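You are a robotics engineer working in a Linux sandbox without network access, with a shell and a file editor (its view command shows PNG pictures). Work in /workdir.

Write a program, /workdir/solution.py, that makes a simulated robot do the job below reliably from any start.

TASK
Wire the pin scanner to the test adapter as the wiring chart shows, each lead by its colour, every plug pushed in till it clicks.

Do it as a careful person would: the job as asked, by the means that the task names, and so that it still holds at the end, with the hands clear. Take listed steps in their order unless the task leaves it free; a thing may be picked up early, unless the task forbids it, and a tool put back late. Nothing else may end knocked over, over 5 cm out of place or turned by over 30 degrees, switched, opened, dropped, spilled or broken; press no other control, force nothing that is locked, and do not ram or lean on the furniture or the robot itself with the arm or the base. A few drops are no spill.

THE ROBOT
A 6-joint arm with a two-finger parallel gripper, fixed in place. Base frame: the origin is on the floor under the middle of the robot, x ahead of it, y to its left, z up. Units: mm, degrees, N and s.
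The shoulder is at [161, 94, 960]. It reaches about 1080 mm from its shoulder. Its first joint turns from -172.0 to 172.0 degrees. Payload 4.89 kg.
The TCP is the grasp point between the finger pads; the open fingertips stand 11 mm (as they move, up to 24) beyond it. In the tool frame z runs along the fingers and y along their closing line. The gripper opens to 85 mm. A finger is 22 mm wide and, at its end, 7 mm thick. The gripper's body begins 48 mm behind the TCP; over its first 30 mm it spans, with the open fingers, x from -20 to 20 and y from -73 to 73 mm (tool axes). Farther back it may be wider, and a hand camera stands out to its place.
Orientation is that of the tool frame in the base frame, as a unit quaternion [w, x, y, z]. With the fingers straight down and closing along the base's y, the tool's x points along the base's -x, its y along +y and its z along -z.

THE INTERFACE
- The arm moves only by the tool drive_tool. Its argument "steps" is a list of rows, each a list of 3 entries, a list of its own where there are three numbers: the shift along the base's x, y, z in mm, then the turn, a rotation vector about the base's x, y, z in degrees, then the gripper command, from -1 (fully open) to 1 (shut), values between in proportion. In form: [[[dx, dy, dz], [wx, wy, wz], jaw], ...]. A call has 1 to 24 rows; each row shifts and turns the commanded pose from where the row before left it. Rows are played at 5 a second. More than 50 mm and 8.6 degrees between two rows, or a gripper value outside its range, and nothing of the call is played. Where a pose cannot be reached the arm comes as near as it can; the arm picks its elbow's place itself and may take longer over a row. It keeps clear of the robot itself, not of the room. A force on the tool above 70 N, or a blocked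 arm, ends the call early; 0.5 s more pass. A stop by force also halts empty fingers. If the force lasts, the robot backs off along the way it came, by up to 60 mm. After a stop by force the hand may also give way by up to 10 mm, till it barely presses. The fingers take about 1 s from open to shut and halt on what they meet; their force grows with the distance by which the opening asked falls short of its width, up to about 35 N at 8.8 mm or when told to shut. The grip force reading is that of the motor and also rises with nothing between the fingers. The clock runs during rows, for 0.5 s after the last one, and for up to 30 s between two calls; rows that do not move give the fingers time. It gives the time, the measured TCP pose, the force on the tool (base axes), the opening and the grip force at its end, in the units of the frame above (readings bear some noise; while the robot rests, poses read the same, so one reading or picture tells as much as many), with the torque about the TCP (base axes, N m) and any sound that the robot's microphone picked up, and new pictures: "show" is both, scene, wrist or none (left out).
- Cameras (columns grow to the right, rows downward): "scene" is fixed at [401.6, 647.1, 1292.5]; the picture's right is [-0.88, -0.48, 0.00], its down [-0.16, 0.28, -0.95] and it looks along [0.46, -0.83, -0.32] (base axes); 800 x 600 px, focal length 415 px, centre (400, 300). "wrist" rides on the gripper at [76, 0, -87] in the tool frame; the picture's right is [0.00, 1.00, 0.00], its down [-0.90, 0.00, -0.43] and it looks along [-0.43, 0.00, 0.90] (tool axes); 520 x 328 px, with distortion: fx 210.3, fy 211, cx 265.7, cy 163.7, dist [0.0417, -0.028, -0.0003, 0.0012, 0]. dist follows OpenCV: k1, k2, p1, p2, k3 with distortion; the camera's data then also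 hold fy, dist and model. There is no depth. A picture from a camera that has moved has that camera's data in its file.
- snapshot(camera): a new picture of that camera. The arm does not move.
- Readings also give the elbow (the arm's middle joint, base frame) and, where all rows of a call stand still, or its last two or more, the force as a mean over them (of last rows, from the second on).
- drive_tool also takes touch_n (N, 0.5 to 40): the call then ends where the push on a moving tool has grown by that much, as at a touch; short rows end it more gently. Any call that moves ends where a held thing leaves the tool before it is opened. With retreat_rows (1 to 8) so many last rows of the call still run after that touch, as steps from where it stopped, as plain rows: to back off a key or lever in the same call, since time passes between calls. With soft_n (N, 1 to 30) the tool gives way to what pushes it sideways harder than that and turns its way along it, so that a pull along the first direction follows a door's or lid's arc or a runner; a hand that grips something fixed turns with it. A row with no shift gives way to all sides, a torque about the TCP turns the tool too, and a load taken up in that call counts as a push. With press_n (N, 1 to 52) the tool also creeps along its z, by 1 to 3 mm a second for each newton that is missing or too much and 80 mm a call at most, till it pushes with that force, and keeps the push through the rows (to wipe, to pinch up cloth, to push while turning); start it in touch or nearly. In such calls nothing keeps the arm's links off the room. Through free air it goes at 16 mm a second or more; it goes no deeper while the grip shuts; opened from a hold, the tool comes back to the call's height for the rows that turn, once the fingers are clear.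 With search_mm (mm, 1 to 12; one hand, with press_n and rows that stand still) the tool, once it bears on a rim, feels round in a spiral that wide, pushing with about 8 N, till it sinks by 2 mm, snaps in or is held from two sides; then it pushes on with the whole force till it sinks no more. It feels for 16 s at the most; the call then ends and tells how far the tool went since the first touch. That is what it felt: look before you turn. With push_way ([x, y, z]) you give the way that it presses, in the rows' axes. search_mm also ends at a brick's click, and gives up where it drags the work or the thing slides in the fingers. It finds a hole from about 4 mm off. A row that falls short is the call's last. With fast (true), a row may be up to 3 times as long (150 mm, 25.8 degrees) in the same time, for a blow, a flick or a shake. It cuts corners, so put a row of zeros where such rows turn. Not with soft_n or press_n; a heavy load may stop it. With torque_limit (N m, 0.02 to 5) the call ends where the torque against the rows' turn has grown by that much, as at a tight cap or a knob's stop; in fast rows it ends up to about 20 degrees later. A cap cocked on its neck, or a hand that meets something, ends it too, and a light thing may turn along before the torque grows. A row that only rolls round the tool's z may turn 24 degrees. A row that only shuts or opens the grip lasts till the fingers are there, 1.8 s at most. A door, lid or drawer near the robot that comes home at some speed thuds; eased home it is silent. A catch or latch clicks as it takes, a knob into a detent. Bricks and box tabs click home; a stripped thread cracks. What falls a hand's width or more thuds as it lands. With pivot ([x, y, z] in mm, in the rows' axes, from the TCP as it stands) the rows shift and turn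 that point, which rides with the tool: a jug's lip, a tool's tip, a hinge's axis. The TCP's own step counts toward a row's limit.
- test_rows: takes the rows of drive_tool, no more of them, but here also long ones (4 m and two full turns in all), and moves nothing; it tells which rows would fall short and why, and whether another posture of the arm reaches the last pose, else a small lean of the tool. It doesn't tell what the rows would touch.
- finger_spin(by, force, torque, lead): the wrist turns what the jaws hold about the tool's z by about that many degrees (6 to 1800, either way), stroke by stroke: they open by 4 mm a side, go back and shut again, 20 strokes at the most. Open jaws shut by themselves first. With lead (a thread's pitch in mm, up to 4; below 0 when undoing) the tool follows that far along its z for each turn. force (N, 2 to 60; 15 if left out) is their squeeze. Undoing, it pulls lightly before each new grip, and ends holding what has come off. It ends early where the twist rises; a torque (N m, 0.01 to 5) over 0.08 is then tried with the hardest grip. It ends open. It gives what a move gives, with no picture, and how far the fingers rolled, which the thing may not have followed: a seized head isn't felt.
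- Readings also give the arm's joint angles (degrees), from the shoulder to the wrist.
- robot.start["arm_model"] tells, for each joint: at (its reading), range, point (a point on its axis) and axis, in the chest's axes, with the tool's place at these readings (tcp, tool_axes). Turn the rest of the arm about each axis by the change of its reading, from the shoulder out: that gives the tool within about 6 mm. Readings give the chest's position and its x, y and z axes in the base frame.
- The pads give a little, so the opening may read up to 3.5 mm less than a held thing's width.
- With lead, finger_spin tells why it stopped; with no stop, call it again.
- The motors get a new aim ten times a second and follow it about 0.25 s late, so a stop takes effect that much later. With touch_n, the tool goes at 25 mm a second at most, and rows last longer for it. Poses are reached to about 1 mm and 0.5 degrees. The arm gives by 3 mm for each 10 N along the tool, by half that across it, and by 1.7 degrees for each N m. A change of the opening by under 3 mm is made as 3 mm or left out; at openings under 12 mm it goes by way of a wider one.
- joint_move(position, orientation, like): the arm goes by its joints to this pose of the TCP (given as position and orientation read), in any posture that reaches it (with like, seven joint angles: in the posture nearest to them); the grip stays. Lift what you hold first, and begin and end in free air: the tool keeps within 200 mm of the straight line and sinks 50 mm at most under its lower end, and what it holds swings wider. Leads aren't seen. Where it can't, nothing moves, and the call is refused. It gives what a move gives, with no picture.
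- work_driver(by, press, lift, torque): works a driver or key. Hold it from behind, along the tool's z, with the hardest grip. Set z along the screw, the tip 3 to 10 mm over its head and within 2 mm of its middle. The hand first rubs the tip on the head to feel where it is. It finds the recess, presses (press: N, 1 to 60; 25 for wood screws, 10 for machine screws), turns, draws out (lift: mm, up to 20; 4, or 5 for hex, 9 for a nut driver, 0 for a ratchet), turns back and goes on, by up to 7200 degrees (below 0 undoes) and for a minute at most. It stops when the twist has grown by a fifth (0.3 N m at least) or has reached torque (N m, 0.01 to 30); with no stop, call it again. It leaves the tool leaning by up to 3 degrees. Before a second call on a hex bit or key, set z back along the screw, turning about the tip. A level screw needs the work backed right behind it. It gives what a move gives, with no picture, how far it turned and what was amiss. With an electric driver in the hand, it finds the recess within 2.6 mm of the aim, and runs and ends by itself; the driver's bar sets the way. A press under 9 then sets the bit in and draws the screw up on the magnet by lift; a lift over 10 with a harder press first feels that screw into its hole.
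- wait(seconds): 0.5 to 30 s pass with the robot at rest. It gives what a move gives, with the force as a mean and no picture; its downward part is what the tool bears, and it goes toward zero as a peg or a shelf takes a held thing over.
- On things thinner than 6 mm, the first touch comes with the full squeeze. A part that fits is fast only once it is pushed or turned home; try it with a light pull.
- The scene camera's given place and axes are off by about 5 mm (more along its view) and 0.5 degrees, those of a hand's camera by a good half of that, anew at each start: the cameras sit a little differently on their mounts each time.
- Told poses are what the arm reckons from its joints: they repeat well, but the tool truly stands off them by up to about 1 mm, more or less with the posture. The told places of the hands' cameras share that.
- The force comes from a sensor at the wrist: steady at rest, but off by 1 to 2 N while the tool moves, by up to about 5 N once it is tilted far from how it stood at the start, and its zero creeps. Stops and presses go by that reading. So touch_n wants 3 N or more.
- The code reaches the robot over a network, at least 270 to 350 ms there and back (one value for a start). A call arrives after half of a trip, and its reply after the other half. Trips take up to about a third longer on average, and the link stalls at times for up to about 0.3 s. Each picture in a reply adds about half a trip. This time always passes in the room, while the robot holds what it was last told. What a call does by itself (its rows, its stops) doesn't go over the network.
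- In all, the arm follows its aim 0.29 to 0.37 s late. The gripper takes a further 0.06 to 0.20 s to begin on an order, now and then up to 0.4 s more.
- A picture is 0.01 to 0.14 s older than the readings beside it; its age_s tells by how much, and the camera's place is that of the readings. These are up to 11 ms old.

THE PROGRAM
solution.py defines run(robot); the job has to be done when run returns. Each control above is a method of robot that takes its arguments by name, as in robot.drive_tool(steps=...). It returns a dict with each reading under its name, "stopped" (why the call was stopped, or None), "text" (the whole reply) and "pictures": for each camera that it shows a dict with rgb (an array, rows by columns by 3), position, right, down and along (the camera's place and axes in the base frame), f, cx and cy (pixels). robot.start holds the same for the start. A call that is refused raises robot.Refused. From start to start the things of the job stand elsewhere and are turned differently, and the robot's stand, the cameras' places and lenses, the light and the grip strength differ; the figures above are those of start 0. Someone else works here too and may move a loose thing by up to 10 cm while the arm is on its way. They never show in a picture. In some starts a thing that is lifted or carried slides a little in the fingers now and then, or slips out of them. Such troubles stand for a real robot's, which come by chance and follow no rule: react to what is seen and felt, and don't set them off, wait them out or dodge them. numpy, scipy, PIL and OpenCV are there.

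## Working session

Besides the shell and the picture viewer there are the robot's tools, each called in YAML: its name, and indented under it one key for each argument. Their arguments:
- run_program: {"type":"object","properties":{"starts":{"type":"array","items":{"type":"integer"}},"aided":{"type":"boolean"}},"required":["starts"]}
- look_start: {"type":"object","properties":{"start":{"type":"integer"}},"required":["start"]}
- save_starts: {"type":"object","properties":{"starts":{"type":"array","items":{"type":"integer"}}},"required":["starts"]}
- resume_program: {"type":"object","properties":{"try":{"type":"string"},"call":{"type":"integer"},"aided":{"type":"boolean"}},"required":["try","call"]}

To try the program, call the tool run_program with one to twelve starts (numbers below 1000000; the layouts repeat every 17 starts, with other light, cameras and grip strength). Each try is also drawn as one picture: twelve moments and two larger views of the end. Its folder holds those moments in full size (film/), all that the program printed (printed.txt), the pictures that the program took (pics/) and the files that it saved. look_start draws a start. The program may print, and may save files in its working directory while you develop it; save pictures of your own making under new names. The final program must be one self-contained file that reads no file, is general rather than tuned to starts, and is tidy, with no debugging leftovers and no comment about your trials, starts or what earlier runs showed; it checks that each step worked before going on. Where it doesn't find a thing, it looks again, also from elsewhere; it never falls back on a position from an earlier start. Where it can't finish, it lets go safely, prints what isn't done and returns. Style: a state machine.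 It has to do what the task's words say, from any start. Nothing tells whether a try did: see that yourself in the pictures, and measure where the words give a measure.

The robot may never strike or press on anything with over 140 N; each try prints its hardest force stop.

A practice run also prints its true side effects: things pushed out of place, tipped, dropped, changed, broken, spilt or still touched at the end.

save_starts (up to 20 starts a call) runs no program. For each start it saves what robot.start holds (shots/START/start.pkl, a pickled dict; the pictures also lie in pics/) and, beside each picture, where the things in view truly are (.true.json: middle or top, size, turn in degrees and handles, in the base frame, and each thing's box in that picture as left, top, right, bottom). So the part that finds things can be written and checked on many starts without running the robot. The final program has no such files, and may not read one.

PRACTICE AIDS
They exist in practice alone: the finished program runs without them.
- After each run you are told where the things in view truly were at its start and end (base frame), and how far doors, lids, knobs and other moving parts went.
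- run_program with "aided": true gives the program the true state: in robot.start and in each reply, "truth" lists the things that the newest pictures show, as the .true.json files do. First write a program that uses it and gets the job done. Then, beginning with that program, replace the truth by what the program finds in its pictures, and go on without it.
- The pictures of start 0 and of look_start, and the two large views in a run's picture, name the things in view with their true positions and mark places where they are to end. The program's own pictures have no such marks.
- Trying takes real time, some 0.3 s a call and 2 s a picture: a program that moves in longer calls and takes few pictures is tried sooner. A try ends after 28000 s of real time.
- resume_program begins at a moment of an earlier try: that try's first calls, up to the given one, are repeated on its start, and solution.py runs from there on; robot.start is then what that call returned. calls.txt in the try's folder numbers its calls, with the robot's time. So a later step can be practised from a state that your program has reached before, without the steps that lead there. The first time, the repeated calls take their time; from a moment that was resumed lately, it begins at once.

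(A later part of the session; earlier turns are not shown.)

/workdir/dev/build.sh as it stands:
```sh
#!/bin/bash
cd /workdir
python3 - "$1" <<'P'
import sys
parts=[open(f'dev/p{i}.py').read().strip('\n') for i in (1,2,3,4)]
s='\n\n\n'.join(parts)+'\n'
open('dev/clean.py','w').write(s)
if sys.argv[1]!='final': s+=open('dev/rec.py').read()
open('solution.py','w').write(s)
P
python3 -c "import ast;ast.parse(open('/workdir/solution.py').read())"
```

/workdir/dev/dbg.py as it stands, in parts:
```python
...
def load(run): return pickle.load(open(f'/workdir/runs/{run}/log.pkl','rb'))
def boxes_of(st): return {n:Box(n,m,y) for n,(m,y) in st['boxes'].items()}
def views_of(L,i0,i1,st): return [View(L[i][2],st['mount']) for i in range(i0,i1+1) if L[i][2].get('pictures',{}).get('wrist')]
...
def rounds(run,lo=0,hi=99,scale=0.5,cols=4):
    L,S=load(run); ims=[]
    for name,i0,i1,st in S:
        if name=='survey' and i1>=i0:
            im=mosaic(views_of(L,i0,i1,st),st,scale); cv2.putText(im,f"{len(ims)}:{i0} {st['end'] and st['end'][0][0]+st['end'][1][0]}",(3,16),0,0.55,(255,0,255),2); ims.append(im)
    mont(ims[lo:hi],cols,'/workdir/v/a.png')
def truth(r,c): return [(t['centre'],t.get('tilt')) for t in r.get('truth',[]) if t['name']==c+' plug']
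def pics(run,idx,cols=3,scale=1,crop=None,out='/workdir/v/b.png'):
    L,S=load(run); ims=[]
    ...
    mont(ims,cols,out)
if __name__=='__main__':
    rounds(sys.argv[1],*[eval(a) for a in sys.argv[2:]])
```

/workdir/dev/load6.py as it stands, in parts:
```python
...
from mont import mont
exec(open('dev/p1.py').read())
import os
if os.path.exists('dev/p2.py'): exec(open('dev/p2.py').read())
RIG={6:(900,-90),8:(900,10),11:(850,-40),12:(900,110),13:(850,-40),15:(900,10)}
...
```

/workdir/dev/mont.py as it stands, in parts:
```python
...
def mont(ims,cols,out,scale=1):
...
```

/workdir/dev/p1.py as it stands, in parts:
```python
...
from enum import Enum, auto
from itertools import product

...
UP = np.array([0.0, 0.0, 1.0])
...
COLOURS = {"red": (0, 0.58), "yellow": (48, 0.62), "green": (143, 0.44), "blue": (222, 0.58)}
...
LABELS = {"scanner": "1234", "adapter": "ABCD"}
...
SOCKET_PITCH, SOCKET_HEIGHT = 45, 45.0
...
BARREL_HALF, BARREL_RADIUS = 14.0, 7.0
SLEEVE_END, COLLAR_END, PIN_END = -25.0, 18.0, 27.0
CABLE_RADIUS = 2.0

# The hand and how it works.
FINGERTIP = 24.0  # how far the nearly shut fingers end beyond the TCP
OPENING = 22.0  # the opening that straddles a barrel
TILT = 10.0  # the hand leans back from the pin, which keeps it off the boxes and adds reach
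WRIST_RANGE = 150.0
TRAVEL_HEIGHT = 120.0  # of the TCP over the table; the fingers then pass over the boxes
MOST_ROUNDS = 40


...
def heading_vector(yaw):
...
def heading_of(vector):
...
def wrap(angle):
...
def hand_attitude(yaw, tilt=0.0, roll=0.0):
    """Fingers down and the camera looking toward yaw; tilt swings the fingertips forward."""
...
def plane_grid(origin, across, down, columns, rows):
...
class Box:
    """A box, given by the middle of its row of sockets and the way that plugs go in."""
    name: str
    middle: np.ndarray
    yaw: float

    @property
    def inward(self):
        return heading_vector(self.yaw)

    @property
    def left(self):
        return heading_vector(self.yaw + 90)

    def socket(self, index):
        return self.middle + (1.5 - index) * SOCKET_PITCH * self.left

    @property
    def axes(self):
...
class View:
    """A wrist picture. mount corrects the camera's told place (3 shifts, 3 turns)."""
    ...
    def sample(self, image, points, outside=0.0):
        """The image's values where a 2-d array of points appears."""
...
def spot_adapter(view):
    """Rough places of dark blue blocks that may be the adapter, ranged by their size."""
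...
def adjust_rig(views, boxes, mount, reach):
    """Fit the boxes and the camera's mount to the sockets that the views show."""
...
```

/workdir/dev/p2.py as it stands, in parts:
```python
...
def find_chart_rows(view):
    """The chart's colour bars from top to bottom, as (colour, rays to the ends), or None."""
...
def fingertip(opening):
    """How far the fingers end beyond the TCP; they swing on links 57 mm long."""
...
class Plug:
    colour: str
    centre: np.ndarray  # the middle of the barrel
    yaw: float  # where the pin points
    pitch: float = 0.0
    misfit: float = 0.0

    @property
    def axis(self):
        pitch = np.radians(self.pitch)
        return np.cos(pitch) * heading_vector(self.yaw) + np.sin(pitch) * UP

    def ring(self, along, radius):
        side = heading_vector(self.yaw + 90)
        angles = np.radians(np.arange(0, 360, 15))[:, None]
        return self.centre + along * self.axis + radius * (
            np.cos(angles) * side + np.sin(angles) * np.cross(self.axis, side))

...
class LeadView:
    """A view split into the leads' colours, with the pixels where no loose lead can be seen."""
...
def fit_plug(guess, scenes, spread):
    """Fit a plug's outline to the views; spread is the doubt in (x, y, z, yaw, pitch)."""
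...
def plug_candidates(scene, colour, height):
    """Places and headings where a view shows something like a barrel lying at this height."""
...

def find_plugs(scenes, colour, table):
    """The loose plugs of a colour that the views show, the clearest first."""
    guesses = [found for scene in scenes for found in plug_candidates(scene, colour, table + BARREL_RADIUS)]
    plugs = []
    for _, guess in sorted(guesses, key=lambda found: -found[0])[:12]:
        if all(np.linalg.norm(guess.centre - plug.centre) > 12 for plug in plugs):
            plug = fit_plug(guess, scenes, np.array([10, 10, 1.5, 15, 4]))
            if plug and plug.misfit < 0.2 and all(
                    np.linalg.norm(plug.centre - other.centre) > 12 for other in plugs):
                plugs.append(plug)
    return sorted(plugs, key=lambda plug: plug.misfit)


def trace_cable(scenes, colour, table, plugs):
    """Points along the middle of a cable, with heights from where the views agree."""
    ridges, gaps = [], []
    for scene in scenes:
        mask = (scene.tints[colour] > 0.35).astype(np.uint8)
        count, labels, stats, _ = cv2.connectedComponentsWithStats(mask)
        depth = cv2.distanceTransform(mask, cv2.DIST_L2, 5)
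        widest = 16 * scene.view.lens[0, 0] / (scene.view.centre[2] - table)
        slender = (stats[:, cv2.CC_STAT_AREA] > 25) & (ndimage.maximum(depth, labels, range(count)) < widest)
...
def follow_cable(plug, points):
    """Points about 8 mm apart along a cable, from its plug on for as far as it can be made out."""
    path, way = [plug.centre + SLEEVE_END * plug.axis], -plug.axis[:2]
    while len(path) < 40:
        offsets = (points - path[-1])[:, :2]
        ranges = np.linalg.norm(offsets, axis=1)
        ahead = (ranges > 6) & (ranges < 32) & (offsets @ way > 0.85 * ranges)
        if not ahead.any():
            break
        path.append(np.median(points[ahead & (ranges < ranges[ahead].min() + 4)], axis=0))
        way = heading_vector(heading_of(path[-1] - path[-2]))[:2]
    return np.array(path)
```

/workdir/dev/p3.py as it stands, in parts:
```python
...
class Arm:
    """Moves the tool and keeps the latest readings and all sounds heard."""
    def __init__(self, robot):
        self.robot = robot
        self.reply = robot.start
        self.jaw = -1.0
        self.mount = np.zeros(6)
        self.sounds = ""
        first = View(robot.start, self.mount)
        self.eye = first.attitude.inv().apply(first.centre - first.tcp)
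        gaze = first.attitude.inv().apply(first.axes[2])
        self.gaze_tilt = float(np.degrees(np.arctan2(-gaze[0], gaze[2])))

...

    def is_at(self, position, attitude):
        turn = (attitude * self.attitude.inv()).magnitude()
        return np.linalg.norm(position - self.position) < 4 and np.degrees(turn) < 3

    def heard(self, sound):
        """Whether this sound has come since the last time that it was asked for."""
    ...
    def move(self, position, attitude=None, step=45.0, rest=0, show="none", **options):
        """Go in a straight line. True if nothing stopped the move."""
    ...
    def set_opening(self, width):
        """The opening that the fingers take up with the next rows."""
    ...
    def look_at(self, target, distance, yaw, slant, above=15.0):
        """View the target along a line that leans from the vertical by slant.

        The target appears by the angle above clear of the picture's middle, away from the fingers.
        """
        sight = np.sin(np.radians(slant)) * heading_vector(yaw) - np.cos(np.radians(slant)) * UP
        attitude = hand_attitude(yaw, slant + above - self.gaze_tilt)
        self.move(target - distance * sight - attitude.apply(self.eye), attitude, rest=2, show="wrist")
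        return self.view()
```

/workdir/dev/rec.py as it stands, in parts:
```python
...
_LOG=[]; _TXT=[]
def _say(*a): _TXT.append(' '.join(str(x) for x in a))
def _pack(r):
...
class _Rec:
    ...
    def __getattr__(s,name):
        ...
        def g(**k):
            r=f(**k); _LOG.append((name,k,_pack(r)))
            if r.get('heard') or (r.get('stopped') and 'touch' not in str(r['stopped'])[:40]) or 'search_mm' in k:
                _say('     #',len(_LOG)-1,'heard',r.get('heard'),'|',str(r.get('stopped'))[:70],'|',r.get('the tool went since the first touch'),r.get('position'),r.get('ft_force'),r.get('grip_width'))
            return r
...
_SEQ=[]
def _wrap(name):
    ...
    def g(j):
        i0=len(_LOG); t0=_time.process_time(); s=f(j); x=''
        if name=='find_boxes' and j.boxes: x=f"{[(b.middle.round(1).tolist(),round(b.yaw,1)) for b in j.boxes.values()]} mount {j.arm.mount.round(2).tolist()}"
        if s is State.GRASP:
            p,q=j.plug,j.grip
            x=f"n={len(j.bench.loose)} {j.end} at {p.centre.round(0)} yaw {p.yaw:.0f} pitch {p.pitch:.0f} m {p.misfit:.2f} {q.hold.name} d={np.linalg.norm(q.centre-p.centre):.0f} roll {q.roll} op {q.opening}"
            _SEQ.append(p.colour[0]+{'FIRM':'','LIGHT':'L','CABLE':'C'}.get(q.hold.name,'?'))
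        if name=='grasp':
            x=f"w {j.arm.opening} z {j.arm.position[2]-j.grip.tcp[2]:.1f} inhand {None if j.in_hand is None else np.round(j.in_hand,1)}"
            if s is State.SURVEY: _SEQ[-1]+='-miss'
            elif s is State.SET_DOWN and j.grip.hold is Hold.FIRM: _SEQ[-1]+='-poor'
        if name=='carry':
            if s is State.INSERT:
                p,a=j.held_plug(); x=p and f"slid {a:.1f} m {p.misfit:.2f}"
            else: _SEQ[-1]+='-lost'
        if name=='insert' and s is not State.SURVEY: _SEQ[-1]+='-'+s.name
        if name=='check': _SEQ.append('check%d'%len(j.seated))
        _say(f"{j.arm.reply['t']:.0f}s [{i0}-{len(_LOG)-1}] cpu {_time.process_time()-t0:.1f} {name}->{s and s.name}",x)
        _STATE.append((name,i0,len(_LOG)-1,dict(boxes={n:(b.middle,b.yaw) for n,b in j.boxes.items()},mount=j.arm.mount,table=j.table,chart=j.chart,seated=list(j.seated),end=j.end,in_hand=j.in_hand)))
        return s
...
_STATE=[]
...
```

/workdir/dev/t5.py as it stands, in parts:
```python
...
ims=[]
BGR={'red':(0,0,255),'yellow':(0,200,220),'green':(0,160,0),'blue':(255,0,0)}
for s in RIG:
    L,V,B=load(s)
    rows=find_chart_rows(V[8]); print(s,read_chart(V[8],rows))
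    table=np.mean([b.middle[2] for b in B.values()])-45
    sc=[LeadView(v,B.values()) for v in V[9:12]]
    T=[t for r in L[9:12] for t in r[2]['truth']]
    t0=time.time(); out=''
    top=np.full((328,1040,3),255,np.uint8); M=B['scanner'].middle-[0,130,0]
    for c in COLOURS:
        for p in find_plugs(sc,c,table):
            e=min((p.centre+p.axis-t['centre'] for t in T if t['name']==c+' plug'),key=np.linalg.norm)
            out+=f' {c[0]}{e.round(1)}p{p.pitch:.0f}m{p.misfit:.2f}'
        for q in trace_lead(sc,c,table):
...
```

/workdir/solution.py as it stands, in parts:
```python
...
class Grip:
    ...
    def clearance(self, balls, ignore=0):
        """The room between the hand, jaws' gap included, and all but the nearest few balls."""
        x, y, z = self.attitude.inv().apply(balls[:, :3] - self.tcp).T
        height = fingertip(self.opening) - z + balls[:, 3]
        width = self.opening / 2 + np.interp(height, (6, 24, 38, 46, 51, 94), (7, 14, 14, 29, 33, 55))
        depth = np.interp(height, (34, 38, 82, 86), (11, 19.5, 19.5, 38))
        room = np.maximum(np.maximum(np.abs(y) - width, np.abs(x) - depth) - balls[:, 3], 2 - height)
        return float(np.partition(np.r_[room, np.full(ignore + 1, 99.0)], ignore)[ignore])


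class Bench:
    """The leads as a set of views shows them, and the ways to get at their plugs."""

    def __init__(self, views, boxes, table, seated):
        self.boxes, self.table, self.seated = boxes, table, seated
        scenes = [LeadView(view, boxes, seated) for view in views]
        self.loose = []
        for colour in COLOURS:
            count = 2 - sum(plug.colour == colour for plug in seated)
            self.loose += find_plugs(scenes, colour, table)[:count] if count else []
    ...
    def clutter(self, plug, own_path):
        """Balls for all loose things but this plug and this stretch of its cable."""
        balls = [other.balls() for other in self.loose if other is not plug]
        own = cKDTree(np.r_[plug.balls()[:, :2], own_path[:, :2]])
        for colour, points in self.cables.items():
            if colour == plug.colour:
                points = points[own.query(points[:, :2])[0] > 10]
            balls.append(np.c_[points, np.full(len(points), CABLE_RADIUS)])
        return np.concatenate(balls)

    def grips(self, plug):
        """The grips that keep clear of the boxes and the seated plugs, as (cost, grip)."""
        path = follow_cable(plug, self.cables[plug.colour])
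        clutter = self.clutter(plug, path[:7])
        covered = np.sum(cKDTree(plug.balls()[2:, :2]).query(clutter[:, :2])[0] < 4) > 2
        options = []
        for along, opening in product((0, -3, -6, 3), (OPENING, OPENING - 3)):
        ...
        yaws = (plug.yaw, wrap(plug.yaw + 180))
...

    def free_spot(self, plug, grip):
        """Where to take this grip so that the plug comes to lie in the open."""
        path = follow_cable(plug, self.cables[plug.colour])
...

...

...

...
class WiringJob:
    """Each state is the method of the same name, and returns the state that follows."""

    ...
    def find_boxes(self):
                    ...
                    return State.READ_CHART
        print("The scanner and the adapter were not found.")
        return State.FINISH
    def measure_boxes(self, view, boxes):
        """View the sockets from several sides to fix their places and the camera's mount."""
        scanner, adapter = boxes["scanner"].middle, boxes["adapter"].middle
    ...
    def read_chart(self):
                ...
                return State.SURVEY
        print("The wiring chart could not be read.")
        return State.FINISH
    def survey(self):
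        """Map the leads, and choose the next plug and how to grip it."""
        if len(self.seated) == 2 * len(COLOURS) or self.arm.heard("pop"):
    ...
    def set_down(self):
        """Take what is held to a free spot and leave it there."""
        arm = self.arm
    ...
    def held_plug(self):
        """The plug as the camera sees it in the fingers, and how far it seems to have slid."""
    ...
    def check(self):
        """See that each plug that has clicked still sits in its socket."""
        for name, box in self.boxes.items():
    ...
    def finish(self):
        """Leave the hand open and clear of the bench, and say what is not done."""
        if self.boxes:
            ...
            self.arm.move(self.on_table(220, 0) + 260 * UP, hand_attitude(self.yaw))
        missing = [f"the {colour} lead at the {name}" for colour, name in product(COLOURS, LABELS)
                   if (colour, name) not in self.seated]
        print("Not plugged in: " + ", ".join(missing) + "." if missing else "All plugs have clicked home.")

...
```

```bash
cd /workdir; python3 - <<'E'
s=open('dev/p1.py').read()
s=s.replace('CABLE_RADIUS = 2.0\n','CABLE_RADIUS, CABLE_LENGTH = 2.0, 475.0\n')
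s=s.replace('WRIST_RANGE = 150.0\n','''HAND_LENGTH = 242.0  # from the wrist to the TCP
WRIST_REACH = 900.0  # from the shoulder, with the elbow still well bent
WRIST_RANGE = 150.0
''')
open('dev/p1.py','w').write(s)

s=open('dev/p2.py').read()
s=s.replace('''    def ring(self, along, radius):''','''    @property
    def tail(self):
        return self.centre + SLEEVE_END * self.axis

    def ring(self, along, radius):''')
s=s.replace('[plug.centre + SLEEVE_END * plug.axis], -plug','[plug.tail], -plug')
s=s.replace('''    misfit: float = 0.0
''','''    misfit: float = 0.0
    seen: bool = True  # or else only inferred from where its cable goes out of sight
''')
s=s.replace('np.array([10, 10, 1.5, 15, 4])','np.array([10, 10, 2, 15, 8])')
s+='''

def hidden_plugs(colour, points):
    """A plug for each place where a traced cable stops."""
    flat = points[:, :2]
    leads = [point - flat[near].mean(0) for point, near in zip(flat, cKDTree(flat).query_ball_point(flat, 40))]
    plugs = []
    for lead, point in sorted(zip(leads, points), key=lambda pair: -np.linalg.norm(pair[0])):
        if np.linalg.norm(lead) > 16 and all(np.linalg.norm(plug.tail - point) > 40 for plug in plugs):
            yaw = heading_of(lead)
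            plugs.append(Plug(colour, point - SLEEVE_END * heading_vector(yaw), yaw, seen=False))
    return plugs


def table_depth(scenes, origin, yaw):
    """How far before the origin the table ends, or how far the views show it to go on."""
    ahead = np.arange(120.0, 400, 2)
    grid = plane_grid(origin, heading_vector(yaw + 90), -heading_vector(yaw), np.arange(-200.0, 201, 5), ahead)
    depths = []
    for scene in scenes:
        shown = scene.view.sample(scene.visible, grid).mean(1) > 0.95
        shade = np.log(np.median(scene.view.sample(scene.view.grey, grid), axis=1) + 1)
        drop = (shade[:-4] - shade[4:]) * shown[:-4] * shown[4:]
        depths.append(ahead[2 + drop.argmax()] if drop.max() > 0.2 else ahead[shown].max(initial=0))
    return float(max(depths))
'''
open('dev/p2.py','w').write(s)

s=open('dev/p3.py').read()
s=s.replace('''        first = View(robot.start, self.mount)
''','''        self.shoulder = robot.start["chest position"] + np.dot(robot.start["arm_model"]["point"][0],
                                                               robot.start["chest axes"])
        first = View(robot.start, self.mount)
''')
s=s.replace('''    def is_at(''','''    def reaches(self, position, attitude):
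        wrist = position - HAND_LENGTH * attitude.apply(UP)
        return np.linalg.norm(wrist - self.shoulder) < WRIST_REACH

    def is_at(''')
a=s.index('        sight = np.sin'); 
s=s[:a]+'''        for lean in slant + np.arange(0, 31, 3):
            sight = np.sin(np.radians(lean)) * heading_vector(yaw) - np.cos(np.radians(lean)) * UP
            attitude = hand_attitude(yaw, lean + above - self.gaze_tilt)
            height = distance * np.cos(np.radians(slant))
            position = target + sight * height / sight[2] - attitude.apply(self.eye)
            if self.reaches(position, attitude) or lean > 70:
                break
        self.move(position, attitude, rest=2, show="wrist")
        return self.view()
'''
s=s.replace('''        """View the target along a line that leans from the vertical by slant.
''','''        """View the target along a line that leans from the vertical by slant, or more for reach.
''')
open('dev/p3.py','w').write(s)
E
cat > dev/p4.py <<'E'
# ----------------------------------------------------------------------------- planning

class Hold(Enum):
    FIRM = auto()  # deep and square on the barrel, fit to push the plug home
    LIGHT = auto()  # shallow or leaning on the barrel, only to move the plug to a free spot
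    CABLE = auto()  # on the cable, to draw the plug out of a tight spot


@dataclass
class Grip:
    hold: Hold
    centre: np.ndarray  # what comes between the fingers
    floor: float  # the height of the fingers' lowest corner
    yaw: float
    tilt: float = 0.0
    roll: float = 0.0
    opening: float = OPENING

    @cached_property
    def attitude(self):
        return hand_attitude(self.yaw, self.tilt, self.roll)

    @cached_property
    def tcp(self):
        x, y, z = self.attitude.as_matrix().T
        tips = self.floor + 11 * abs(x[2]) + (self.opening / 2 + 7) * abs(y[2])
        return self.centre + z * ((tips - self.centre[2]) / z[2] - fingertip(self.opening))

    @property
    def wrist_turn(self):
        return abs(self.yaw - heading_of(self.centre))

    def clearance(self, balls, ignore=0):
        """The room between the hand, jaws' gap included, and all but the nearest few balls."""
        x, y, z = ((balls[:, :3] - self.tcp) @ self.attitude.as_matrix()).T
        height = fingertip(self.opening) - z + balls[:, 3]
        width = self.opening / 2 + np.interp(height, (6, 24, 38, 46, 51, 94), (7, 14, 14, 29, 33, 55))
        depth = np.interp(height, (34, 38, 82, 86), (11, 19.5, 19.5, 38))
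        room = np.maximum(np.maximum(np.abs(y) - width, np.abs(x) - depth) - balls[:, 3], 2 - height)
        return float(np.partition(np.r_[room, np.full(ignore + 1, 99.0)], ignore)[ignore])


def drape(start, start_way, end, end_way, length):
    """The curve that a cable of this length makes between two points that it leaves in given ways."""
    t = np.linspace(0, 1, 60)[:, None]
    for bulge in range(30, 1200, 30):
        curve = start + t * t * (3 - 2 * t) * (end - start) + bulge * t * (1 - t) * (
            (1 - t) * start_way + t * end_way)
        if path_length(curve) >= length:
            break
    return curve


def path_length(points):
    return float(np.linalg.norm(np.diff(points, axis=0), axis=1).sum())


def level_gaps(points, others):
    """For each point, how far the nearest of the others is from it when seen from above."""
    return cKDTree(others[:, :2]).query(points[..., :2])[0]


class Rig:
    """The two boxes, the chart, and the ends that are plugged in. An end is (colour, box name)."""

    def __init__(self, boxes):
        self.boxes = boxes
        self.origin = np.mean([box.middle for box in boxes.values()], axis=0) - SOCKET_HEIGHT * UP
        self.table = float(self.origin[2])
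        self.yaw = float(np.mean([box.yaw for box in boxes.values()]))
        self.inward, self.left = heading_vector(self.yaw), heading_vector(self.yaw + 90)
        self.chart = {}
        self.done = []

    def spot(self, ahead, aside, height=0.0):
        """The point so far in front of the boxes, to the left of their middle and over the table."""
        return self.origin - ahead * self.inward + aside * self.left + height * UP

    def ahead(self, points):
        return (self.origin - points) @ self.inward

    def aside(self, points):
        return (points - self.origin) @ self.left

    def home(self, end):
        """The plug of this end as it sits in its socket."""
        colour, name = end
        box = self.boxes[name]
        return Plug(colour, box.socket(self.chart[colour][name]) - COLLAR_END * box.inward, box.yaw)

    def seated(self, colour=None):
        return [self.home(end) for end in self.done if colour in (None, end[0])]

    def scene(self, view):
        return LeadView(view, self.boxes.values(), self.seated())


class Bench:
    """The leads as a set of views shows them, and the ways to get at their plugs."""

    def __init__(self, views, rig, arm):
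        self.rig, self.arm = rig, arm
        self.scenes = [rig.scene(view) for view in views]
        self.depth = table_depth(self.scenes, rig.origin, rig.yaw)
        self.loose, self.cables, self.complete = [], {}, True
        for colour in COLOURS:
            seated = rig.seated(colour)
            found = find_plugs(self.scenes, colour, rig.table)[:2 - len(seated)] if len(seated) < 2 else []
            self.cables[colour] = trace_cable(self.scenes, colour, rig.table, found)
            self.loose += found
            if len(found + seated) < 2 or any(plug.misfit > 0.12 for plug in found):
                self.complete = False
                self.loose += [plug for plug in hidden_plugs(colour, self.cables[colour])
                               if all(np.linalg.norm(plug.tail - known.tail) > 60 for known in found + seated)]
        edges = np.concatenate([box.edges() for box in rig.boxes.values()])
        self.fixed = np.concatenate([np.c_[edges, np.zeros(len(edges))]]
                                    + [plug.balls() for plug in rig.seated()])

    def hangs(self, plug):
        return not plug.seen and self.rig.ahead(plug.tail) > self.depth - 25

    def end_for(self, plug):
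        """The end that a loose plug is to be, so that its lead does not cross itself."""
        rig = self.rig
        free = [(plug.colour, name) for name in rig.boxes if (plug.colour, name) not in rig.done]
        for mate in self.loose:
            if mate.colour == plug.colour and mate is not plug and mate.seen:
                side = np.cross(plug.axis + mate.axis, plug.centre - mate.centre)[2]
                return max(free, key=lambda end: side * rig.aside(rig.home(end).centre))
        return min(free, key=lambda end: np.linalg.norm(rig.home(end).centre - plug.centre))

    def path(self, plug):
        return follow_cable(plug, self.cables[plug.colour])

    def clutter(self, plug, own_path):
        """Balls for all loose things but this plug and this stretch of its cable."""
        balls = [other.balls() for other in self.loose if other.seen and other is not plug]
        for colour, points in self.cables.items():
            if colour == plug.colour:
                points = points[level_gaps(points, np.r_[plug.balls()[:, :3], own_path]) > 10]
            balls.append(np.c_[points, np.full(len(points), CABLE_RADIUS)])
        return np.concatenate(balls)

    def allows(self, grip, room):
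        return (grip.wrist_turn < WRIST_RANGE and self.arm.reaches(grip.tcp + 90 * UP, grip.attitude)
                and grip.clearance(self.fixed) > room)

    def grips(self, plug):
        """The grips that keep clear of the boxes and the seated plugs, as (cost, grip)."""
        table, path = self.rig.table, self.path(plug)
        options = []
        if plug.seen:
            clutter = self.clutter(plug, path[:7])
            covered = 30 * (np.sum(level_gaps(clutter, plug.balls()[2:]) < 4) > 2)
            for along, opening, roll in product((0, -3, -6, 3), (OPENING, OPENING - 3), (0, -7, 7)):
                grip = Grip(Hold.FIRM, plug.centre + along * plug.axis, table, plug.yaw, TILT, roll, opening)
                cost = 0.3 * abs(along) + 0.5 * (OPENING - opening) + 0.7 * abs(roll)
                options.append((cost + covered + 30 * (not -16 < plug.pitch < 6), grip, clutter, 8.0))
            for along, roll, flip in product((0, -8, 8, -15, 15), (0, -9, 9, -14, 14, -18, 18), (0, 1)):
                grip = Grip(Hold.LIGHT, plug.centre + along * plug.axis, table + (0 if roll else 4),
                            wrap(plug.yaw + 180 * flip), 0, roll, OPENING - 2)
                options.append((10 + 0.2 * abs(along) + 0.3 * abs(roll) + 2 * flip + covered, grip, clutter, 3.0))
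        for k in range(1, len(path) - 1):
            if self.rig.ahead(path[k]) < self.depth - 12:
                yaw = heading_of(path[k - 1] - path[k + 1])
                yaw = wrap(yaw + 180) if abs(wrap(yaw - self.rig.yaw)) > 100 else yaw
                grip = Grip(Hold.CABLE, path[k], max(table, path[k][2] - 12), yaw, opening=15.0)
                options.append((20 + 0.6 * k, grip, self.clutter(plug, path[:k + 7]), 4.0))
        return [(cost + weight * max(0, 2 - grip.clearance(clutter, ignore=1))
                 + 2 * max(0, 4 - grip.clearance(self.fixed)), grip)
                for cost, grip, clutter, weight in options if self.allows(grip, 1)]

    def burial(self, plug):
        """For each loose plug, how likely this plug's cable is to cover it once it is plugged in."""
        home, path = self.rig.home(self.end_for(plug)), self.path(plug)
        curve = drape(home.tail, -home.axis, path[-1], heading_vector(heading_of(path[-2:][0] - path[-1])),
                      path_length(path))
        for mate in self.rig.seated(plug.colour):
            curve = drape(home.tail, -home.axis, mate.tail, -mate.axis, CABLE_LENGTH)
        centres = np.array([other.centre for other in self.loose])
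        gaps = level_gaps(centres, curve) - 0.3 * np.maximum(0, 130 - self.rig.ahead(centres))
        return np.clip((45 - gaps) / 25, 0, 1) * [other is not plug and other.seen for other in self.loose]

    def choices(self):
        """All grips as (cost, plug, grip). Plugs that would soon be boxed in or covered cost least."""
        burials = np.array([self.burial(plug) * plug.seen for plug in self.loose])
        for i, plug in enumerate(self.loose):
            if plug.seen:
                delay = 0.15 * self.rig.ahead(plug.centre) + 300 * max(0, plug.misfit - 0.07)
                delay += 20 * burials[i].sum() - 6 * burials[:, i].sum()
                if not self.rig.seated(plug.colour):
                    delay += 0.05 * np.linalg.norm(self.rig.home(self.end_for(plug)).centre - plug.centre) - 10
            else:
                delay = -40 if self.hangs(plug) and self.rig.seated(plug.colour) else 50
            for cost, grip in self.grips(plug):
                yield cost + delay, plug, grip

    def free_spot(self, plug, grip):
        """Where to take this grip so that the plug comes to lie in the open."""
        rig, path = self.rig, self.path(plug)
        clutter = self.clutter(plug, path[:25])
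        if grip.hold is Hold.CABLE:
            pull = heading_of(grip.centre - plug.centre)
            moves = [(length * heading_vector(pull + angle), 0)
                     for length, angle in product((45, 65, 90), range(-75, 76, 25))]
        else:
            places = product(np.arange(70, self.depth - 60, 20), range(-320, 321, 20))
            shifts = [rig.spot(ahead, aside, plug.centre[2] - rig.table) - plug.centre for ahead, aside in places]
            moves = product(shifts, range(-90, 91, 30))

        def outcome(shift, turn):
            moved = replace(grip, centre=grip.centre + shift, yaw=grip.yaw + turn)
            after = Grip(Hold.FIRM, plug.centre + shift, rig.table, wrap(plug.yaw + turn), TILT)
            line = after.centre + np.array([[22], [-30], [-50]]) * heading_vector(after.yaw)
            room = min(after.clearance(clutter, ignore=1), after.clearance(self.fixed) - 5,
                       level_gaps(line, clutter).min())
            kink = abs(wrap(heading_of(after.centre - path[:20][-1]) - after.yaw))
            cost = 0.06 * np.linalg.norm(shift) + 0.02 * abs(turn) + 0.08 * kink + max(0, 18 - room)
            cost += 0.3 * max(0, after.wrist_turn - 110)
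            for ahead in (rig.ahead(moved.centre), rig.ahead(after.centre)):
                cost += 0.4 * max(0, 70 - ahead, ahead - self.depth + 60)
            for mate in rig.seated(plug.colour):
                cost += max(0, np.linalg.norm(after.centre - mate.centre) - 0.8 * CABLE_LENGTH)
            return cost + 1000 * (not self.allows(moved, 4)), moved

        return min((outcome(*move) for move in moves), key=lambda rated: rated[0])[1]


# ------------------------------------------------------------------------ state machine

class State(Enum):
    FIND_BOXES = auto()
    READ_CHART = auto()
    SURVEY = auto()
    GRASP = auto()
    SET_DOWN = auto()
    HAUL_UP = auto()
    CARRY = auto()
    INSERT = auto()
    CHECK = auto()
    FINISH = auto()


class WiringJob:
    """Each state is the method of the same name, and returns the state that follows."""

    def __init__(self, robot):
        self.arm = Arm(robot)
        self.rig = self.bench = None
        self.plug = self.grip = self.end = None  # what is being worked on
        self.in_hand = None  # the middle of the held barrel, in the tool frame
        self.lean = TILT  # the hand's tilt that holds the plug level
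        self.tried = []  # the grips tried since the last click
        self.rounds = self.vain_looks = 0

    def run(self):
        state = State.FIND_BOXES
        while state:
            state = getattr(self, state.name.lower())()

    def find_boxes(self):
        """Look round for the boxes, then measure them."""
        arm = self.arm
        for reach, yaw in product((500, 350), (0, -35, 35)):
            arm.move(arm.shoulder + reach * heading_vector(yaw) + 120 * UP, hand_attitude(yaw, 30),
                     rest=2, show="wrist")
            to_middle = Rotation.from_euler("z", yaw, degrees=True).apply([-40, 130, -20])
            for place in spot_adapter(arm.view())[:2]:
                if np.linalg.norm(place - arm.shoulder) > 1250:
                    continue
                view = arm.look_at(place + to_middle, 300, yaw, 45)
                place = min(spot_adapter(view), key=lambda p: np.linalg.norm(p - place), default=place)
                boxes = find_boxes(view, place + to_middle, yaw)
                if len(boxes) == 2 and self.measure_boxes(view, boxes):
                    return State.READ_CHART
        print("The scanner and the adapter were not found.")
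        return State.FINISH

    def measure_boxes(self, view, boxes):
        """View the sockets from several sides to fix their places and the camera's mount."""
        scanner, adapter = boxes["scanner"].middle, boxes["adapter"].middle
        yaw = heading_of(scanner - adapter) - 90
        if np.linalg.norm(scanner - adapter) > 400 or abs(wrap(yaw - boxes["scanner"].yaw)) > 25:
            return False
        looks = ((scanner, 190, yaw - 35, 58), (scanner, 190, yaw + 35, 45),
                 ((scanner + adapter) / 2, 220, yaw, 36, 5),
                 (adapter, 190, yaw - 35, 45), (adapter, 190, yaw + 35, 58))
        views = [view] + [self.arm.look_at(*look) for look in looks]
        mount = self.arm.mount
        for reach in (9, 4):
            boxes, mount, sightings = adjust_rig(views, boxes, mount, reach)
        if sightings >= 10:
            self.rig, self.arm.mount = Rig(boxes), mount
        return sightings >= 10

    def read_chart(self):
        """Look for the chart behind the boxes until all its labels are clear."""
        rig = self.rig
        for aside, distance in ((0, 370), (0, 320), (-90, 370), (90, 370), (0, 480), (-220, 420), (220, 420)):
            view = self.arm.look_at(rig.spot(-270, aside, 133), distance, rig.yaw, 63)
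            rows = find_chart_rows(view)
            rig.chart = rows and read_chart(view, rows)
            if rig.chart:
                return State.SURVEY
        print("The wiring chart could not be read.")
        return State.FINISH

    def survey(self):
        """Map the leads, and choose the next plug and how to grip it."""
        if len(self.rig.done) == 2 * len(COLOURS) or self.arm.heard("pop"):
            return State.CHECK
        self.rounds += 1
        if self.rounds > MOST_ROUNDS or self.vain_looks > 2:
            return State.FINISH
        self.arm.set_opening(OPENING)
        views = self.look_down(((115, 150), (215, 70), (215, -70), (115, -150)))
        self.bench = Bench(views, self.rig, self.arm)
        if not self.bench.complete:
            views += self.look_down(((230, 280), (60, 0), (230, -280)))
            self.bench = Bench(views, self.rig, self.arm)

        def total(choice):
            cost, plug, grip = choice
            repeats = sum(old.hold is grip.hold and np.linalg.norm(old.centre - grip.centre) < 12
                          for old in self.tried)
            return cost + 12 * repeats - 10 * (self.bench.end_for(plug) == self.end)

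        best = min(self.bench.choices(), key=total, default=None)
        self.vain_looks = 0 if best else self.vain_looks + 1
        if not best:
            return State.SURVEY
        _, self.plug, self.grip = best
        self.end = self.bench.end_for(self.plug)
        return State.GRASP

    def look_down(self, places):
        """Views of the table from over these (ahead, aside), beginning on the hand's side."""
        rig = self.rig
        side = 1 if rig.aside(self.arm.position) > 0 else -1
        return [self.arm.look_at(rig.spot(ahead, side * aside), 255 + 30 * self.vain_looks, rig.yaw, 0, 20)
                for ahead, aside in places]

    def grasp(self):
        """Hover to see that the plug is still there, go down, shut, and feel what is held."""
        arm, plug, grip = self.arm, self.plug, self.grip
        self.tried.append(grip)
        arm.set_opening(grip.opening)
        arm.move(self.over(grip.tcp), grip.attitude)
        arm.move(grip.tcp + 40 * UP, grip.attitude, step=20, rest=2, show="wrist")
        if grip.hold is not Hold.CABLE:
            plug = self.plug_below()
        if not plug or not arm.is_at(grip.tcp + 40 * UP, grip.attitude):
            self.rise()
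            return State.SURVEY
        grip = replace(grip, centre=grip.centre + plug.centre - self.plug.centre,
                       yaw=grip.yaw + wrap(plug.yaw - self.plug.yaw))
        if arm.move(grip.tcp + 8 * UP, grip.attitude, step=5, touch_n=5):
            arm.move(grip.tcp - 3 * (grip.floor <= self.rig.table) * UP, grip.attitude, step=2, touch_n=4)
        short = arm.position[2] - grip.tcp[2]
        if short > 7:
            self.rise()
            return State.SURVEY
        arm.set_opening(0)
        arm.rest(3, show="wrist")
        if not 2 < arm.opening < 17:
            self.let_go(grip.opening)
            return State.SURVEY
        if grip.hold is not Hold.FIRM or short > 3.5 or not self.holds_barrel():
            return State.HAUL_UP if self.bench.hangs(plug) and self.rig.seated(plug.colour) else State.SET_DOWN
        height = self.rig.table + BARREL_RADIUS + BARREL_HALF * max(0, abs(plug.axis[2]) - 0.02)
        self.in_hand = arm.attitude.inv().apply([*plug.centre[:2], height] - arm.position) * [1, 0, 1]
        self.lean = TILT - plug.pitch
        return State.CARRY

    def plug_below(self):
        """The chosen plug as the hovering camera refines it; None if it has moved."""
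        scene = self.rig.scene(self.arm.view())
        plug = fit_plug(self.plug, [scene], np.array([4, 4, 0.3, 6, 1]))
        if (not plug or plug.misfit > 0.2 or np.linalg.norm(plug.centre - self.plug.centre) > 5
                or abs(wrap(plug.yaw - self.plug.yaw)) > 10):
            return None
        joint = fit_plug(plug, self.bench.scenes + [scene], np.array([10, 10, 5, 15, 20]))
        along = (joint.centre - plug.centre) @ plug.axis
        return replace(plug, centre=plug.centre + along * plug.axis, pitch=joint.pitch)

    def set_down(self):
        """Take what is held to a free spot and leave it there."""
        arm = self.arm
        spot = self.bench.free_spot(self.plug, self.grip)
        if self.grip.hold is Hold.CABLE:
            arm.move(arm.position + 20 * UP, step=10)
            arm.move(spot.tcp + 20 * UP, step=5, touch_n=6)
            arm.move(arm.position - 16 * UP, step=5, touch_n=4)
        else:
            self.rise(CARRY_HEIGHT)
            arm.move(self.over(spot.tcp, CARRY_HEIGHT), spot.attitude, step=15)
            arm.move(spot.tcp + 30 * UP, spot.attitude, step=15)
            arm.move(spot.tcp + 2 * UP, spot.attitude, step=4, touch_n=4)
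        room = spot.clearance(self.bench.fixed) - np.linalg.norm(arm.position - spot.tcp)
        self.let_go(spot.opening + np.clip(2 * room, 0, 18))
        return State.SURVEY

    def haul_up(self):
        """Swing the held cable up over its seated plug, to draw the other plug back onto the table."""
        arm, rig = self.arm, self.rig
        anchor = rig.seated(self.plug.colour)[0].tail + FINGERTIP * UP
        length = np.linalg.norm(arm.position - anchor)
        side = np.sign(rig.aside(anchor)) * rig.left
        for way, share, tilt in ((0.7 * UP - 0.7 * rig.inward, 0.9, 10), (UP, 0.88, 25),
                                 (0.8 * UP + 0.6 * rig.inward, 0.85, 40), (0.7 * UP + 0.7 * side, 0.8, 25),
                                 (0.15 * UP + 0.9 * side - 0.4 * rig.inward, 0.8, 20)):
            place, attitude = anchor + share * length * way, hand_attitude(rig.yaw, tilt)
            if arm.reaches(place, attitude):
                arm.move(place, attitude, step=10, touch_n=5)
        self.let_go(40)
        return State.SURVEY

    def carry(self):
        """Bring the plug before its socket. It is turned late, or its cable would swing off the table."""
        arm, home = self.arm, self.rig.home(self.end)
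        height = TRAVEL_HEIGHT if self.rig.seated(home.colour) else CARRY_HEIGHT
        before, attitude = self.lined_up(22)
        self.rise(height)
        for back, yaw in ((40, home.yaw + 0.7 * wrap(self.grip.yaw - home.yaw)), (5, home.yaw)):
            if self.holds_barrel():
                arm.move(self.over(before - back * home.axis, height), hand_attitude(yaw, TILT), step=15)
        if self.holds_barrel():
            arm.move(before, attitude, step=5, rest=1, show="wrist", touch_n=6)
        if arm.opening < 2:
            self.let_go()
            return State.SURVEY
        return State.INSERT if self.holds_barrel() and arm.is_at(before, attitude) else State.SET_DOWN

    def lined_up(self, gap, extra_lean=0.0):
        """The tool's pose that holds the plug level and short of home by this gap."""
        home = self.rig.home(self.end)
        attitude = hand_attitude(home.yaw, np.clip(self.lean + extra_lean, 4, 30))
        centre = self.over(home.centre - gap * home.axis, SOCKET_HEIGHT)
        return centre - attitude.apply(self.in_hand), attitude

    def insert(self):
        """Feel the pin into its hole and push till it clicks; if it jams, lean the hand another way."""
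        arm, home = self.arm, self.rig.home(self.end)
        expected = replace(home, centre=arm.position + arm.attitude.apply(self.in_hand))
        held = self.held = fit_plug(expected, [LeadView(arm.view())], np.array([5, 5, 0.2, 3, 20]))
        if not held or held.misfit > 0.3:
            return State.SET_DOWN
        slid = self.slid = (held.centre - expected.centre) @ home.axis
        if abs(slid) > 3:  # a slide forward and a slide upward look alike, so allow for half of each
            self.in_hand = self.in_hand + arm.attitude.inv().apply(slid / 2 * (home.axis + UP))
        if abs(held.pitch) > 5:
            self.lean -= held.pitch
        arm.heard("snap")
        for extra_lean in (1.5, 7, -5, 13):
            arm.move(*self.lined_up(13 + max(0, slid / 2), extra_lean), step=5, rest=1)
            arm.rest(10, press_n=PUSH, search_mm=5, push_way=home.axis.tolist(), show="wrist")
            if arm.heard("snap"):
                self.rig.done.append(self.end)
                self.tried.clear()
                self.let_go()
                return State.SURVEY
            arm.move(arm.position - 15 * home.axis, step=5)
            if not self.holds_barrel():
                break
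        return State.SET_DOWN

    def check(self):
        """See that each plug that has clicked still sits in its socket."""
        rig = self.rig
        self.checked = []
        for name, box in rig.boxes.items():
            row = box.middle - COLLAR_END * box.inward
            scenes = [LeadView(self.arm.look_at(row + aside * box.left, 175, box.yaw, 17, 18), rig.boxes.values())
                      for aside in (40, -40)]
            for end in [end for end in rig.done if end[1] == name]:
                home = rig.home(end)
                plug = fit_plug(home, scenes, np.array([4, 4, 0.5, 3, 1]))
                self.checked.append(plug and ((plug.centre - home.centre).round(1).tolist(), round(plug.misfit, 2)))
                if not plug or plug.misfit > 0.3 or np.linalg.norm(plug.centre - home.centre) > 4:
                    rig.done.remove(end)
        return State.FINISH if len(rig.done) == 2 * len(COLOURS) else State.SURVEY

    def finish(self):
        """Leave the hand open and clear of the bench, and say what is not done."""
        if self.rig:
            self.let_go()
            self.arm.move(self.rig.spot(220, 0, 260), hand_attitude(self.rig.yaw))
        missing = [f"the {colour} lead at the {name}" for colour, name in product(COLOURS, LABELS)
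                   if not self.rig or (colour, name) not in self.rig.done]
        print("Not plugged in: " + ", ".join(missing) + "." if missing else "All plugs have clicked home.")

    # Small steps that several states share.

    def holds_barrel(self):
        return abs(self.arm.opening - 2 * BARREL_RADIUS) < 1.0

    def over(self, point, height=TRAVEL_HEIGHT):
        return np.array([*point[:2], self.rig.table + height])

    def rise(self, height=TRAVEL_HEIGHT):
        if self.arm.position[2] < self.rig.table + height - 5:
            self.arm.move(self.over(self.arm.position, height), step=15)

    def let_go(self, opening=OPENING):
        self.arm.set_opening(opening)
        self.arm.rest(2)
        self.rise()


def run(robot):
    WiringJob(robot).run()
E
python3 - <<'E'
s=open('/workdir/dev/p1.py').read()
s=s.replace('MOST_ROUNDS = 40\n','CARRY_HEIGHT = 95.0  # a held plug then just passes over the seated ones\nPUSH = 24.0\nMOST_ROUNDS = 40\n')
s=s.replace('from itertools','from functools import cached_property\nfrom itertools')
open('/workdir/dev/p1.py','w').write(s)
s=open('/workdir/dev/rec.py').read()
s=s.replace("if name=='find_boxes' and j.boxes:","if name=='find_boxes' and j.rig:").replace("round(b.yaw,1)) for b in j.boxes.values()","round(float(b.yaw),1)) for b in j.rig.boxes.values()")
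s=s.replace('''            if s is State.INSERT:
                p,a=j.held_plug(); x=p and f"slid {a:.1f} m {p.misfit:.2f}"
            else: _SEQ[-1]+='-lost'
''','''            if s is not State.INSERT: _SEQ[-1]+='-lost'; x=f"w {j.arm.opening}"
        if name=='insert':
            x=j.held and f"slid {getattr(j,'slid',0):.1f} pitch {j.held.pitch:.1f} m {j.held.misfit:.2f} lean {j.lean:.1f}"
            n=sum('search_mm' in l[1] for l in _LOG[i0:]); _SEQ[-1]+=str(n) if n!=1 else ''
''')
s=s.replace("_SEQ.append('check%d'%len(j.seated))","_SEQ.append('check%d'%len(j.rig.done)); x=j.checked")
s=s.replace("_STATE.append((name,i0,len(_LOG)-1,dict(boxes={n:(b.middle,b.yaw) for n,b in j.boxes.items()},mount=j.arm.mount,table=j.table,chart=j.chart,seated=list(j.seated),end=j.end,in_hand=j.in_hand)))",
"if j.rig: _STATE.append((name,i0,len(_LOG)-1,dict(boxes={n:(b.middle,b.yaw) for n,b in j.rig.boxes.items()},mount=j.arm.mount,table=j.rig.table,chart=j.rig.chart,seated=list(j.rig.done),end=j.end,in_hand=j.in_hand,grip=j.grip and (j.grip.hold.name,j.grip.centre,j.grip.yaw))))")
s=s.replace('''x=f"n={len(j.bench.loose)} {j.end}''','''x=f"n={len(j.bench.loose)} D{j.bench.depth:.0f} {j.end[0]}-{j.end[1]} seen {int(p.seen)}''')
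s=s.replace("""            if r.get('heard') or (r.get('stopped') and 'touch' not in str(r['stopped'])[:40]) or 'search_mm' in k:
                _say('     #',len(_LOG)-1,'heard',r.get('heard'),'|',str(r.get('stopped'))[:70],""","""            for l in r.get('text','').split('\\n'):
                if 'leant' in l or 'out of reach' in l or 'blocked' in l: _say('  !!',len(_LOG)-1,l[:120]); _SEQ.append('!!')
            if r.get('heard') and r['heard']!='snap': _SEQ.append('('+str(r['heard'])+')')
            if r.get('heard') or (r.get('stopped') and 'as much as was asked' not in str(r['stopped'])) or 'search_mm' in k:
                _say('     #',len(_LOG)-1,'heard',r.get('heard'),'|',str(r.get('stopped'))[15:75].replace('it sank and bears again, or is held from two sides; the','sank'),""")
open('/workdir/dev/rec.py','w').write(s)
s=open('/workdir/dev/dbg.py').read()
s=s.replace("if __name__","""def rig_of(st):
    r=Rig(boxes_of(st)); r.chart=st['chart']; r.done=list(st['seated']); return r
def bench_at(run,call):
    L,S=load(run); name,i0,i1,st=[s for s in S if s[0]=='survey' and s[1]==call][0]
    return Bench(views_of(L,i0,i1,st),rig_of(st),Arm(type('R',(),{'start':L[0][2]})))
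def resume(run,call):
    'append a resume stub to solution.py'
    L,S=load(run); st=[s for s in S if s[2]<=call][-1][3]
    open('/workdir/solution.py','a').write(f'''
def _run(robot):
    robot.start=dict(robot.drive_tool(steps=[[[0,0,0],[0,0,0],0.48]],show='wrist'),arm_model={L[0][2]['arm_model']})
    _LOG[0]=('start',dict(),_pack(robot.start))
    j=WiringJob(robot); j.arm.mount=np.array({st['mount'].tolist()}); j.arm.set_opening(22)
    j.rig=Rig({{n:Box(n,np.array(m),y) for n,m,y in {[(n,m.tolist(),float(y)) for n,(m,y) in st['boxes'].items()]}}}); j.rig.chart={st['chart']}; j.rig.done={st['seated']}
    state=State.SURVEY
    while state: state=getattr(j,state.name.lower())()
''')
if __name__""")
s=s.replace("(3,16),0,0.55,(255,0,255),2); ims.append(im)\n    mont(ims[lo","(3,16),0,0.55,(255,0,255),2); ims.append(im)\n            if st.get('grip'):\n                r=rig_of(st); g=st['grip']; cv2.circle(im,(int((r.aside(g[1])+390)*scale),int((330-r.ahead(g[1]))*scale)),int(20*scale),{'FIRM':(255,255,255),'LIGHT':(255,255,0),'CABLE':(255,0,255)}[g[0]],1)\n    mont(ims[lo")
open('/workdir/dev/dbg.py','w').write(s)
E
dev/build.sh; python3 - <<'E'
import sys; sys.path.insert(0,'/workdir/dev')
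from dbg import *
for run,calls in (('008_start8',(9,41,92,147)),('008_start3',(10,27,44,61,78,144))):
  for c in calls:
    t0=time.time(); b=bench_at(run,c); t1=time.time(); ch=sorted(b.choices(),key=lambda c:c[0]); seen=[]; out=''
    for cost,p,g in ch:
        if not any(p is q for q in seen): seen.append(p); out+=f' | {p.colour[0]}{b.end_for(p)[1][0]}{"" if p.seen else "?"} {cost:.0f} {g.hold.name[0]}{g.roll:.0f} ({b.rig.ahead(g.centre):.0f},{b.rig.aside(g.centre):.0f})'
    t2=time.time(); sp=b.free_spot(*ch[0][1:])
    print(run,c,b.depth,b.complete,out,f'-> ({b.rig.ahead(sp.centre):.0f},{b.rig.aside(sp.centre):.0f}) {sp.yaw:.0f}  t {t1-t0:.1f} {t2-t1:.1f} {time.time()-t2:.1f}')
E
grep -n "^ *9[0-2]\b" runs/008_start8/calls.txt | cut -c1-200; head -3 runs/008_start8/calls.txt | cut -c1-200
```

```text
008_start8 9 278.0 True  | bs 2 F7 (42,108) | ra 15 C0 (97,-235) | ba 21 F0 (106,75) | ya 21 F0 (132,-6) | gs 51 L14 (140,182) | ys 91 F0 (196,-40) | ga 93 F0 (211,195) | rs 97 C0 (155,-140) -> (72,-15) -66  t 4.5 0.5 1.1
008_start8 41 278.0 True  | ra 14 C0 (96,-233) | ya 21 F0 (132,-7) | ba 29 F0 (106,75) | gs 46 L18 (142,174) | ys 63 F0 (196,-40) | ga 76 F0 (211,195) | rs 76 C0 (155,-141) -> (146,-308) 77  t 5.7 0.4 0.0
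008_start8 92 280.0 False  | ys 28 F0 (195,-37) | ya 45 C0 (110,-87) | rs 61 C0 (157,-139) -> (190,-40) 89  t 6.6 0.2 1.1
008_start8 147 280.0 False  | ya 57 L0 (107,108) -> (153,235) 103  t 9.7 0.0 1.2
008_start3 10 280.0 True  | ya -12 F0 (59,-75) | bs -2 F0 (41,8) | ra 27 F0 (186,-75) | gs 32 C0 (62,166) | ba 63 F0 (107,37) | ys 74 F0 (131,-69) | ga 78 F0 (139,116) | rs 115 F0 (258,-76) -> (90,-100) 85  t 3.9 0.7 1.6
008_start3 27 280.0 True  | ya -12 F0 (59,-75) | gs -8 F0 (68,109) | ra 26 F0 (186,-75) | ys 48 F0 (131,-69) | ga 72 L18 (138,125) | rs 93 F0 (258,-75) | ba 96 F0 (131,47) -> (90,-100) 85  t 8.9 0.4 1.2
008_start3 44 278.0 True  | gs -4 F0 (68,109) | ra 20 F0 (186,-75) | ga 49 L18 (139,116) | ba 51 F0 (131,47) | ys 77 F0 (130,-111) | rs 93 F0 (258,-75) -> (90,-20) -96  t 8.8 0.4 1.2
008_start3 61 282.0 True  | ra 14 F0 (186,-75) | ba 24 F0 (130,47) | ys 54 F0 (130,-111) | rs 71 F0 (258,-75) | ga 98 F0 (148,113) -> (190,-80) 90  t 5.3 0.3 1.3
008_start3 78 280.0 True  | ra 29 F7 (185,-72) | rs 50 F0 (258,-76) | ba 61 C0 (118,129) | ga 83 L0 (149,115) -> (150,-57) 90  t 5.4 0.2 1.2
008_start3 144 294.0 True  | ra 66 C0 (260,21) -> (240,109) -68  t 1.8 0.1 0.0
90:90 247.9 s drive_tool
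91:91 249.4 s drive_tool
92:92 251.4 s drive_tool
1 2.1 s drive_tool
2 5.2 s drive_tool
3 13.0 s drive_tool
```

```bash
cd /workdir; python3 - <<'E'
s=open('dev/p2.py').read()
a=s.index('def find_plugs'); b=s.index('def trace_cable')
s=s[:a]+'''def find_plugs(scenes, colour, table, count):
    """The clearest loose plugs of a colour that the views show, up to this count."""
    guesses = [found for scene in scenes for found in plug_candidates(scene, colour, table + BARREL_RADIUS)]
    plugs = []

    def is_new(plug):
        return all(np.linalg.norm(plug.centre - other.centre) > 12 for other in plugs)

    for _, guess in sorted(guesses, key=lambda found: -found[0])[:14]:
        if is_new(guess) and sum(plug.misfit < 0.06 for plug in plugs) < count:
            plug = fit_plug(guess, scenes, np.array([10, 10, 2, 15, 8]))
            if plug and plug.misfit < 0.2 and is_new(plug):
                plugs.append(plug)
    return sorted(plugs, key=lambda plug: plug.misfit)[:count]


'''+s[b:]
open('dev/p2.py','w').write(s)
s=open('dev/p4.py').read()
s=s.replace('find_plugs(self.scenes, colour, rig.table)[:2 - len(seated)] if len(seated) < 2 else []','find_plugs(self.scenes, colour, rig.table, 2 - len(seated))')
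open('dev/p4.py','w').write(s)
s=open('dev/dbg.py').read()
s=s.replace("if __name__",'''BGR={'red':(0,0,255),'yellow':(0,200,220),'green':(0,160,0),'blue':(255,0,0)}
def draw_bench(b,scale=1):
    im=np.full((int(470*scale),int(780*scale),3),255,np.uint8); r=b.rig
    px=lambda q:(int((r.aside(q)+390)*scale),int((350-r.ahead(q))*scale))
    cv2.line(im,px(r.spot(b.depth,-400)),px(r.spot(b.depth,400)),(99,99,99)); cv2.line(im,px(r.spot(0,-230)),px(r.spot(0,230)),(0,0,0))
    for c,P in b.cables.items():
        for q in P: cv2.circle(im,px(q),1,BGR[c],-1); cv2.circle(im,(px(q)[0],int((460-q[2]+r.table)*scale)),1,BGR[c],-1)
    for p in b.loose+r.seated():
        for q in p.balls(): cv2.circle(im,px(q[:3]),int(q[3]*scale),BGR[p.colour],-1 if p.seen else 1)
    for p in b.loose:
        for q in b.path(p): cv2.circle(im,px(q),1,(0,0,0),-1)
    return im
if __name__''')
open('dev/dbg.py','w').write(s)
E
dev/build.sh; python3 - <<'E'
import sys; sys.path.insert(0,'/workdir/dev')
from dbg import *
ims=[]
for r,c in (('008_start8',92),('008_start8',147),('008_start3',144),('008_start3',202)):
    t=time.time(); b=bench_at(r,c); print(time.time()-t); ims.append(draw_bench(b))
mont(ims,2,'v/a.png')
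E
```

```text
6.070132255554199
10.389368772506714
2.302949905395508
1.3423988819122314
```

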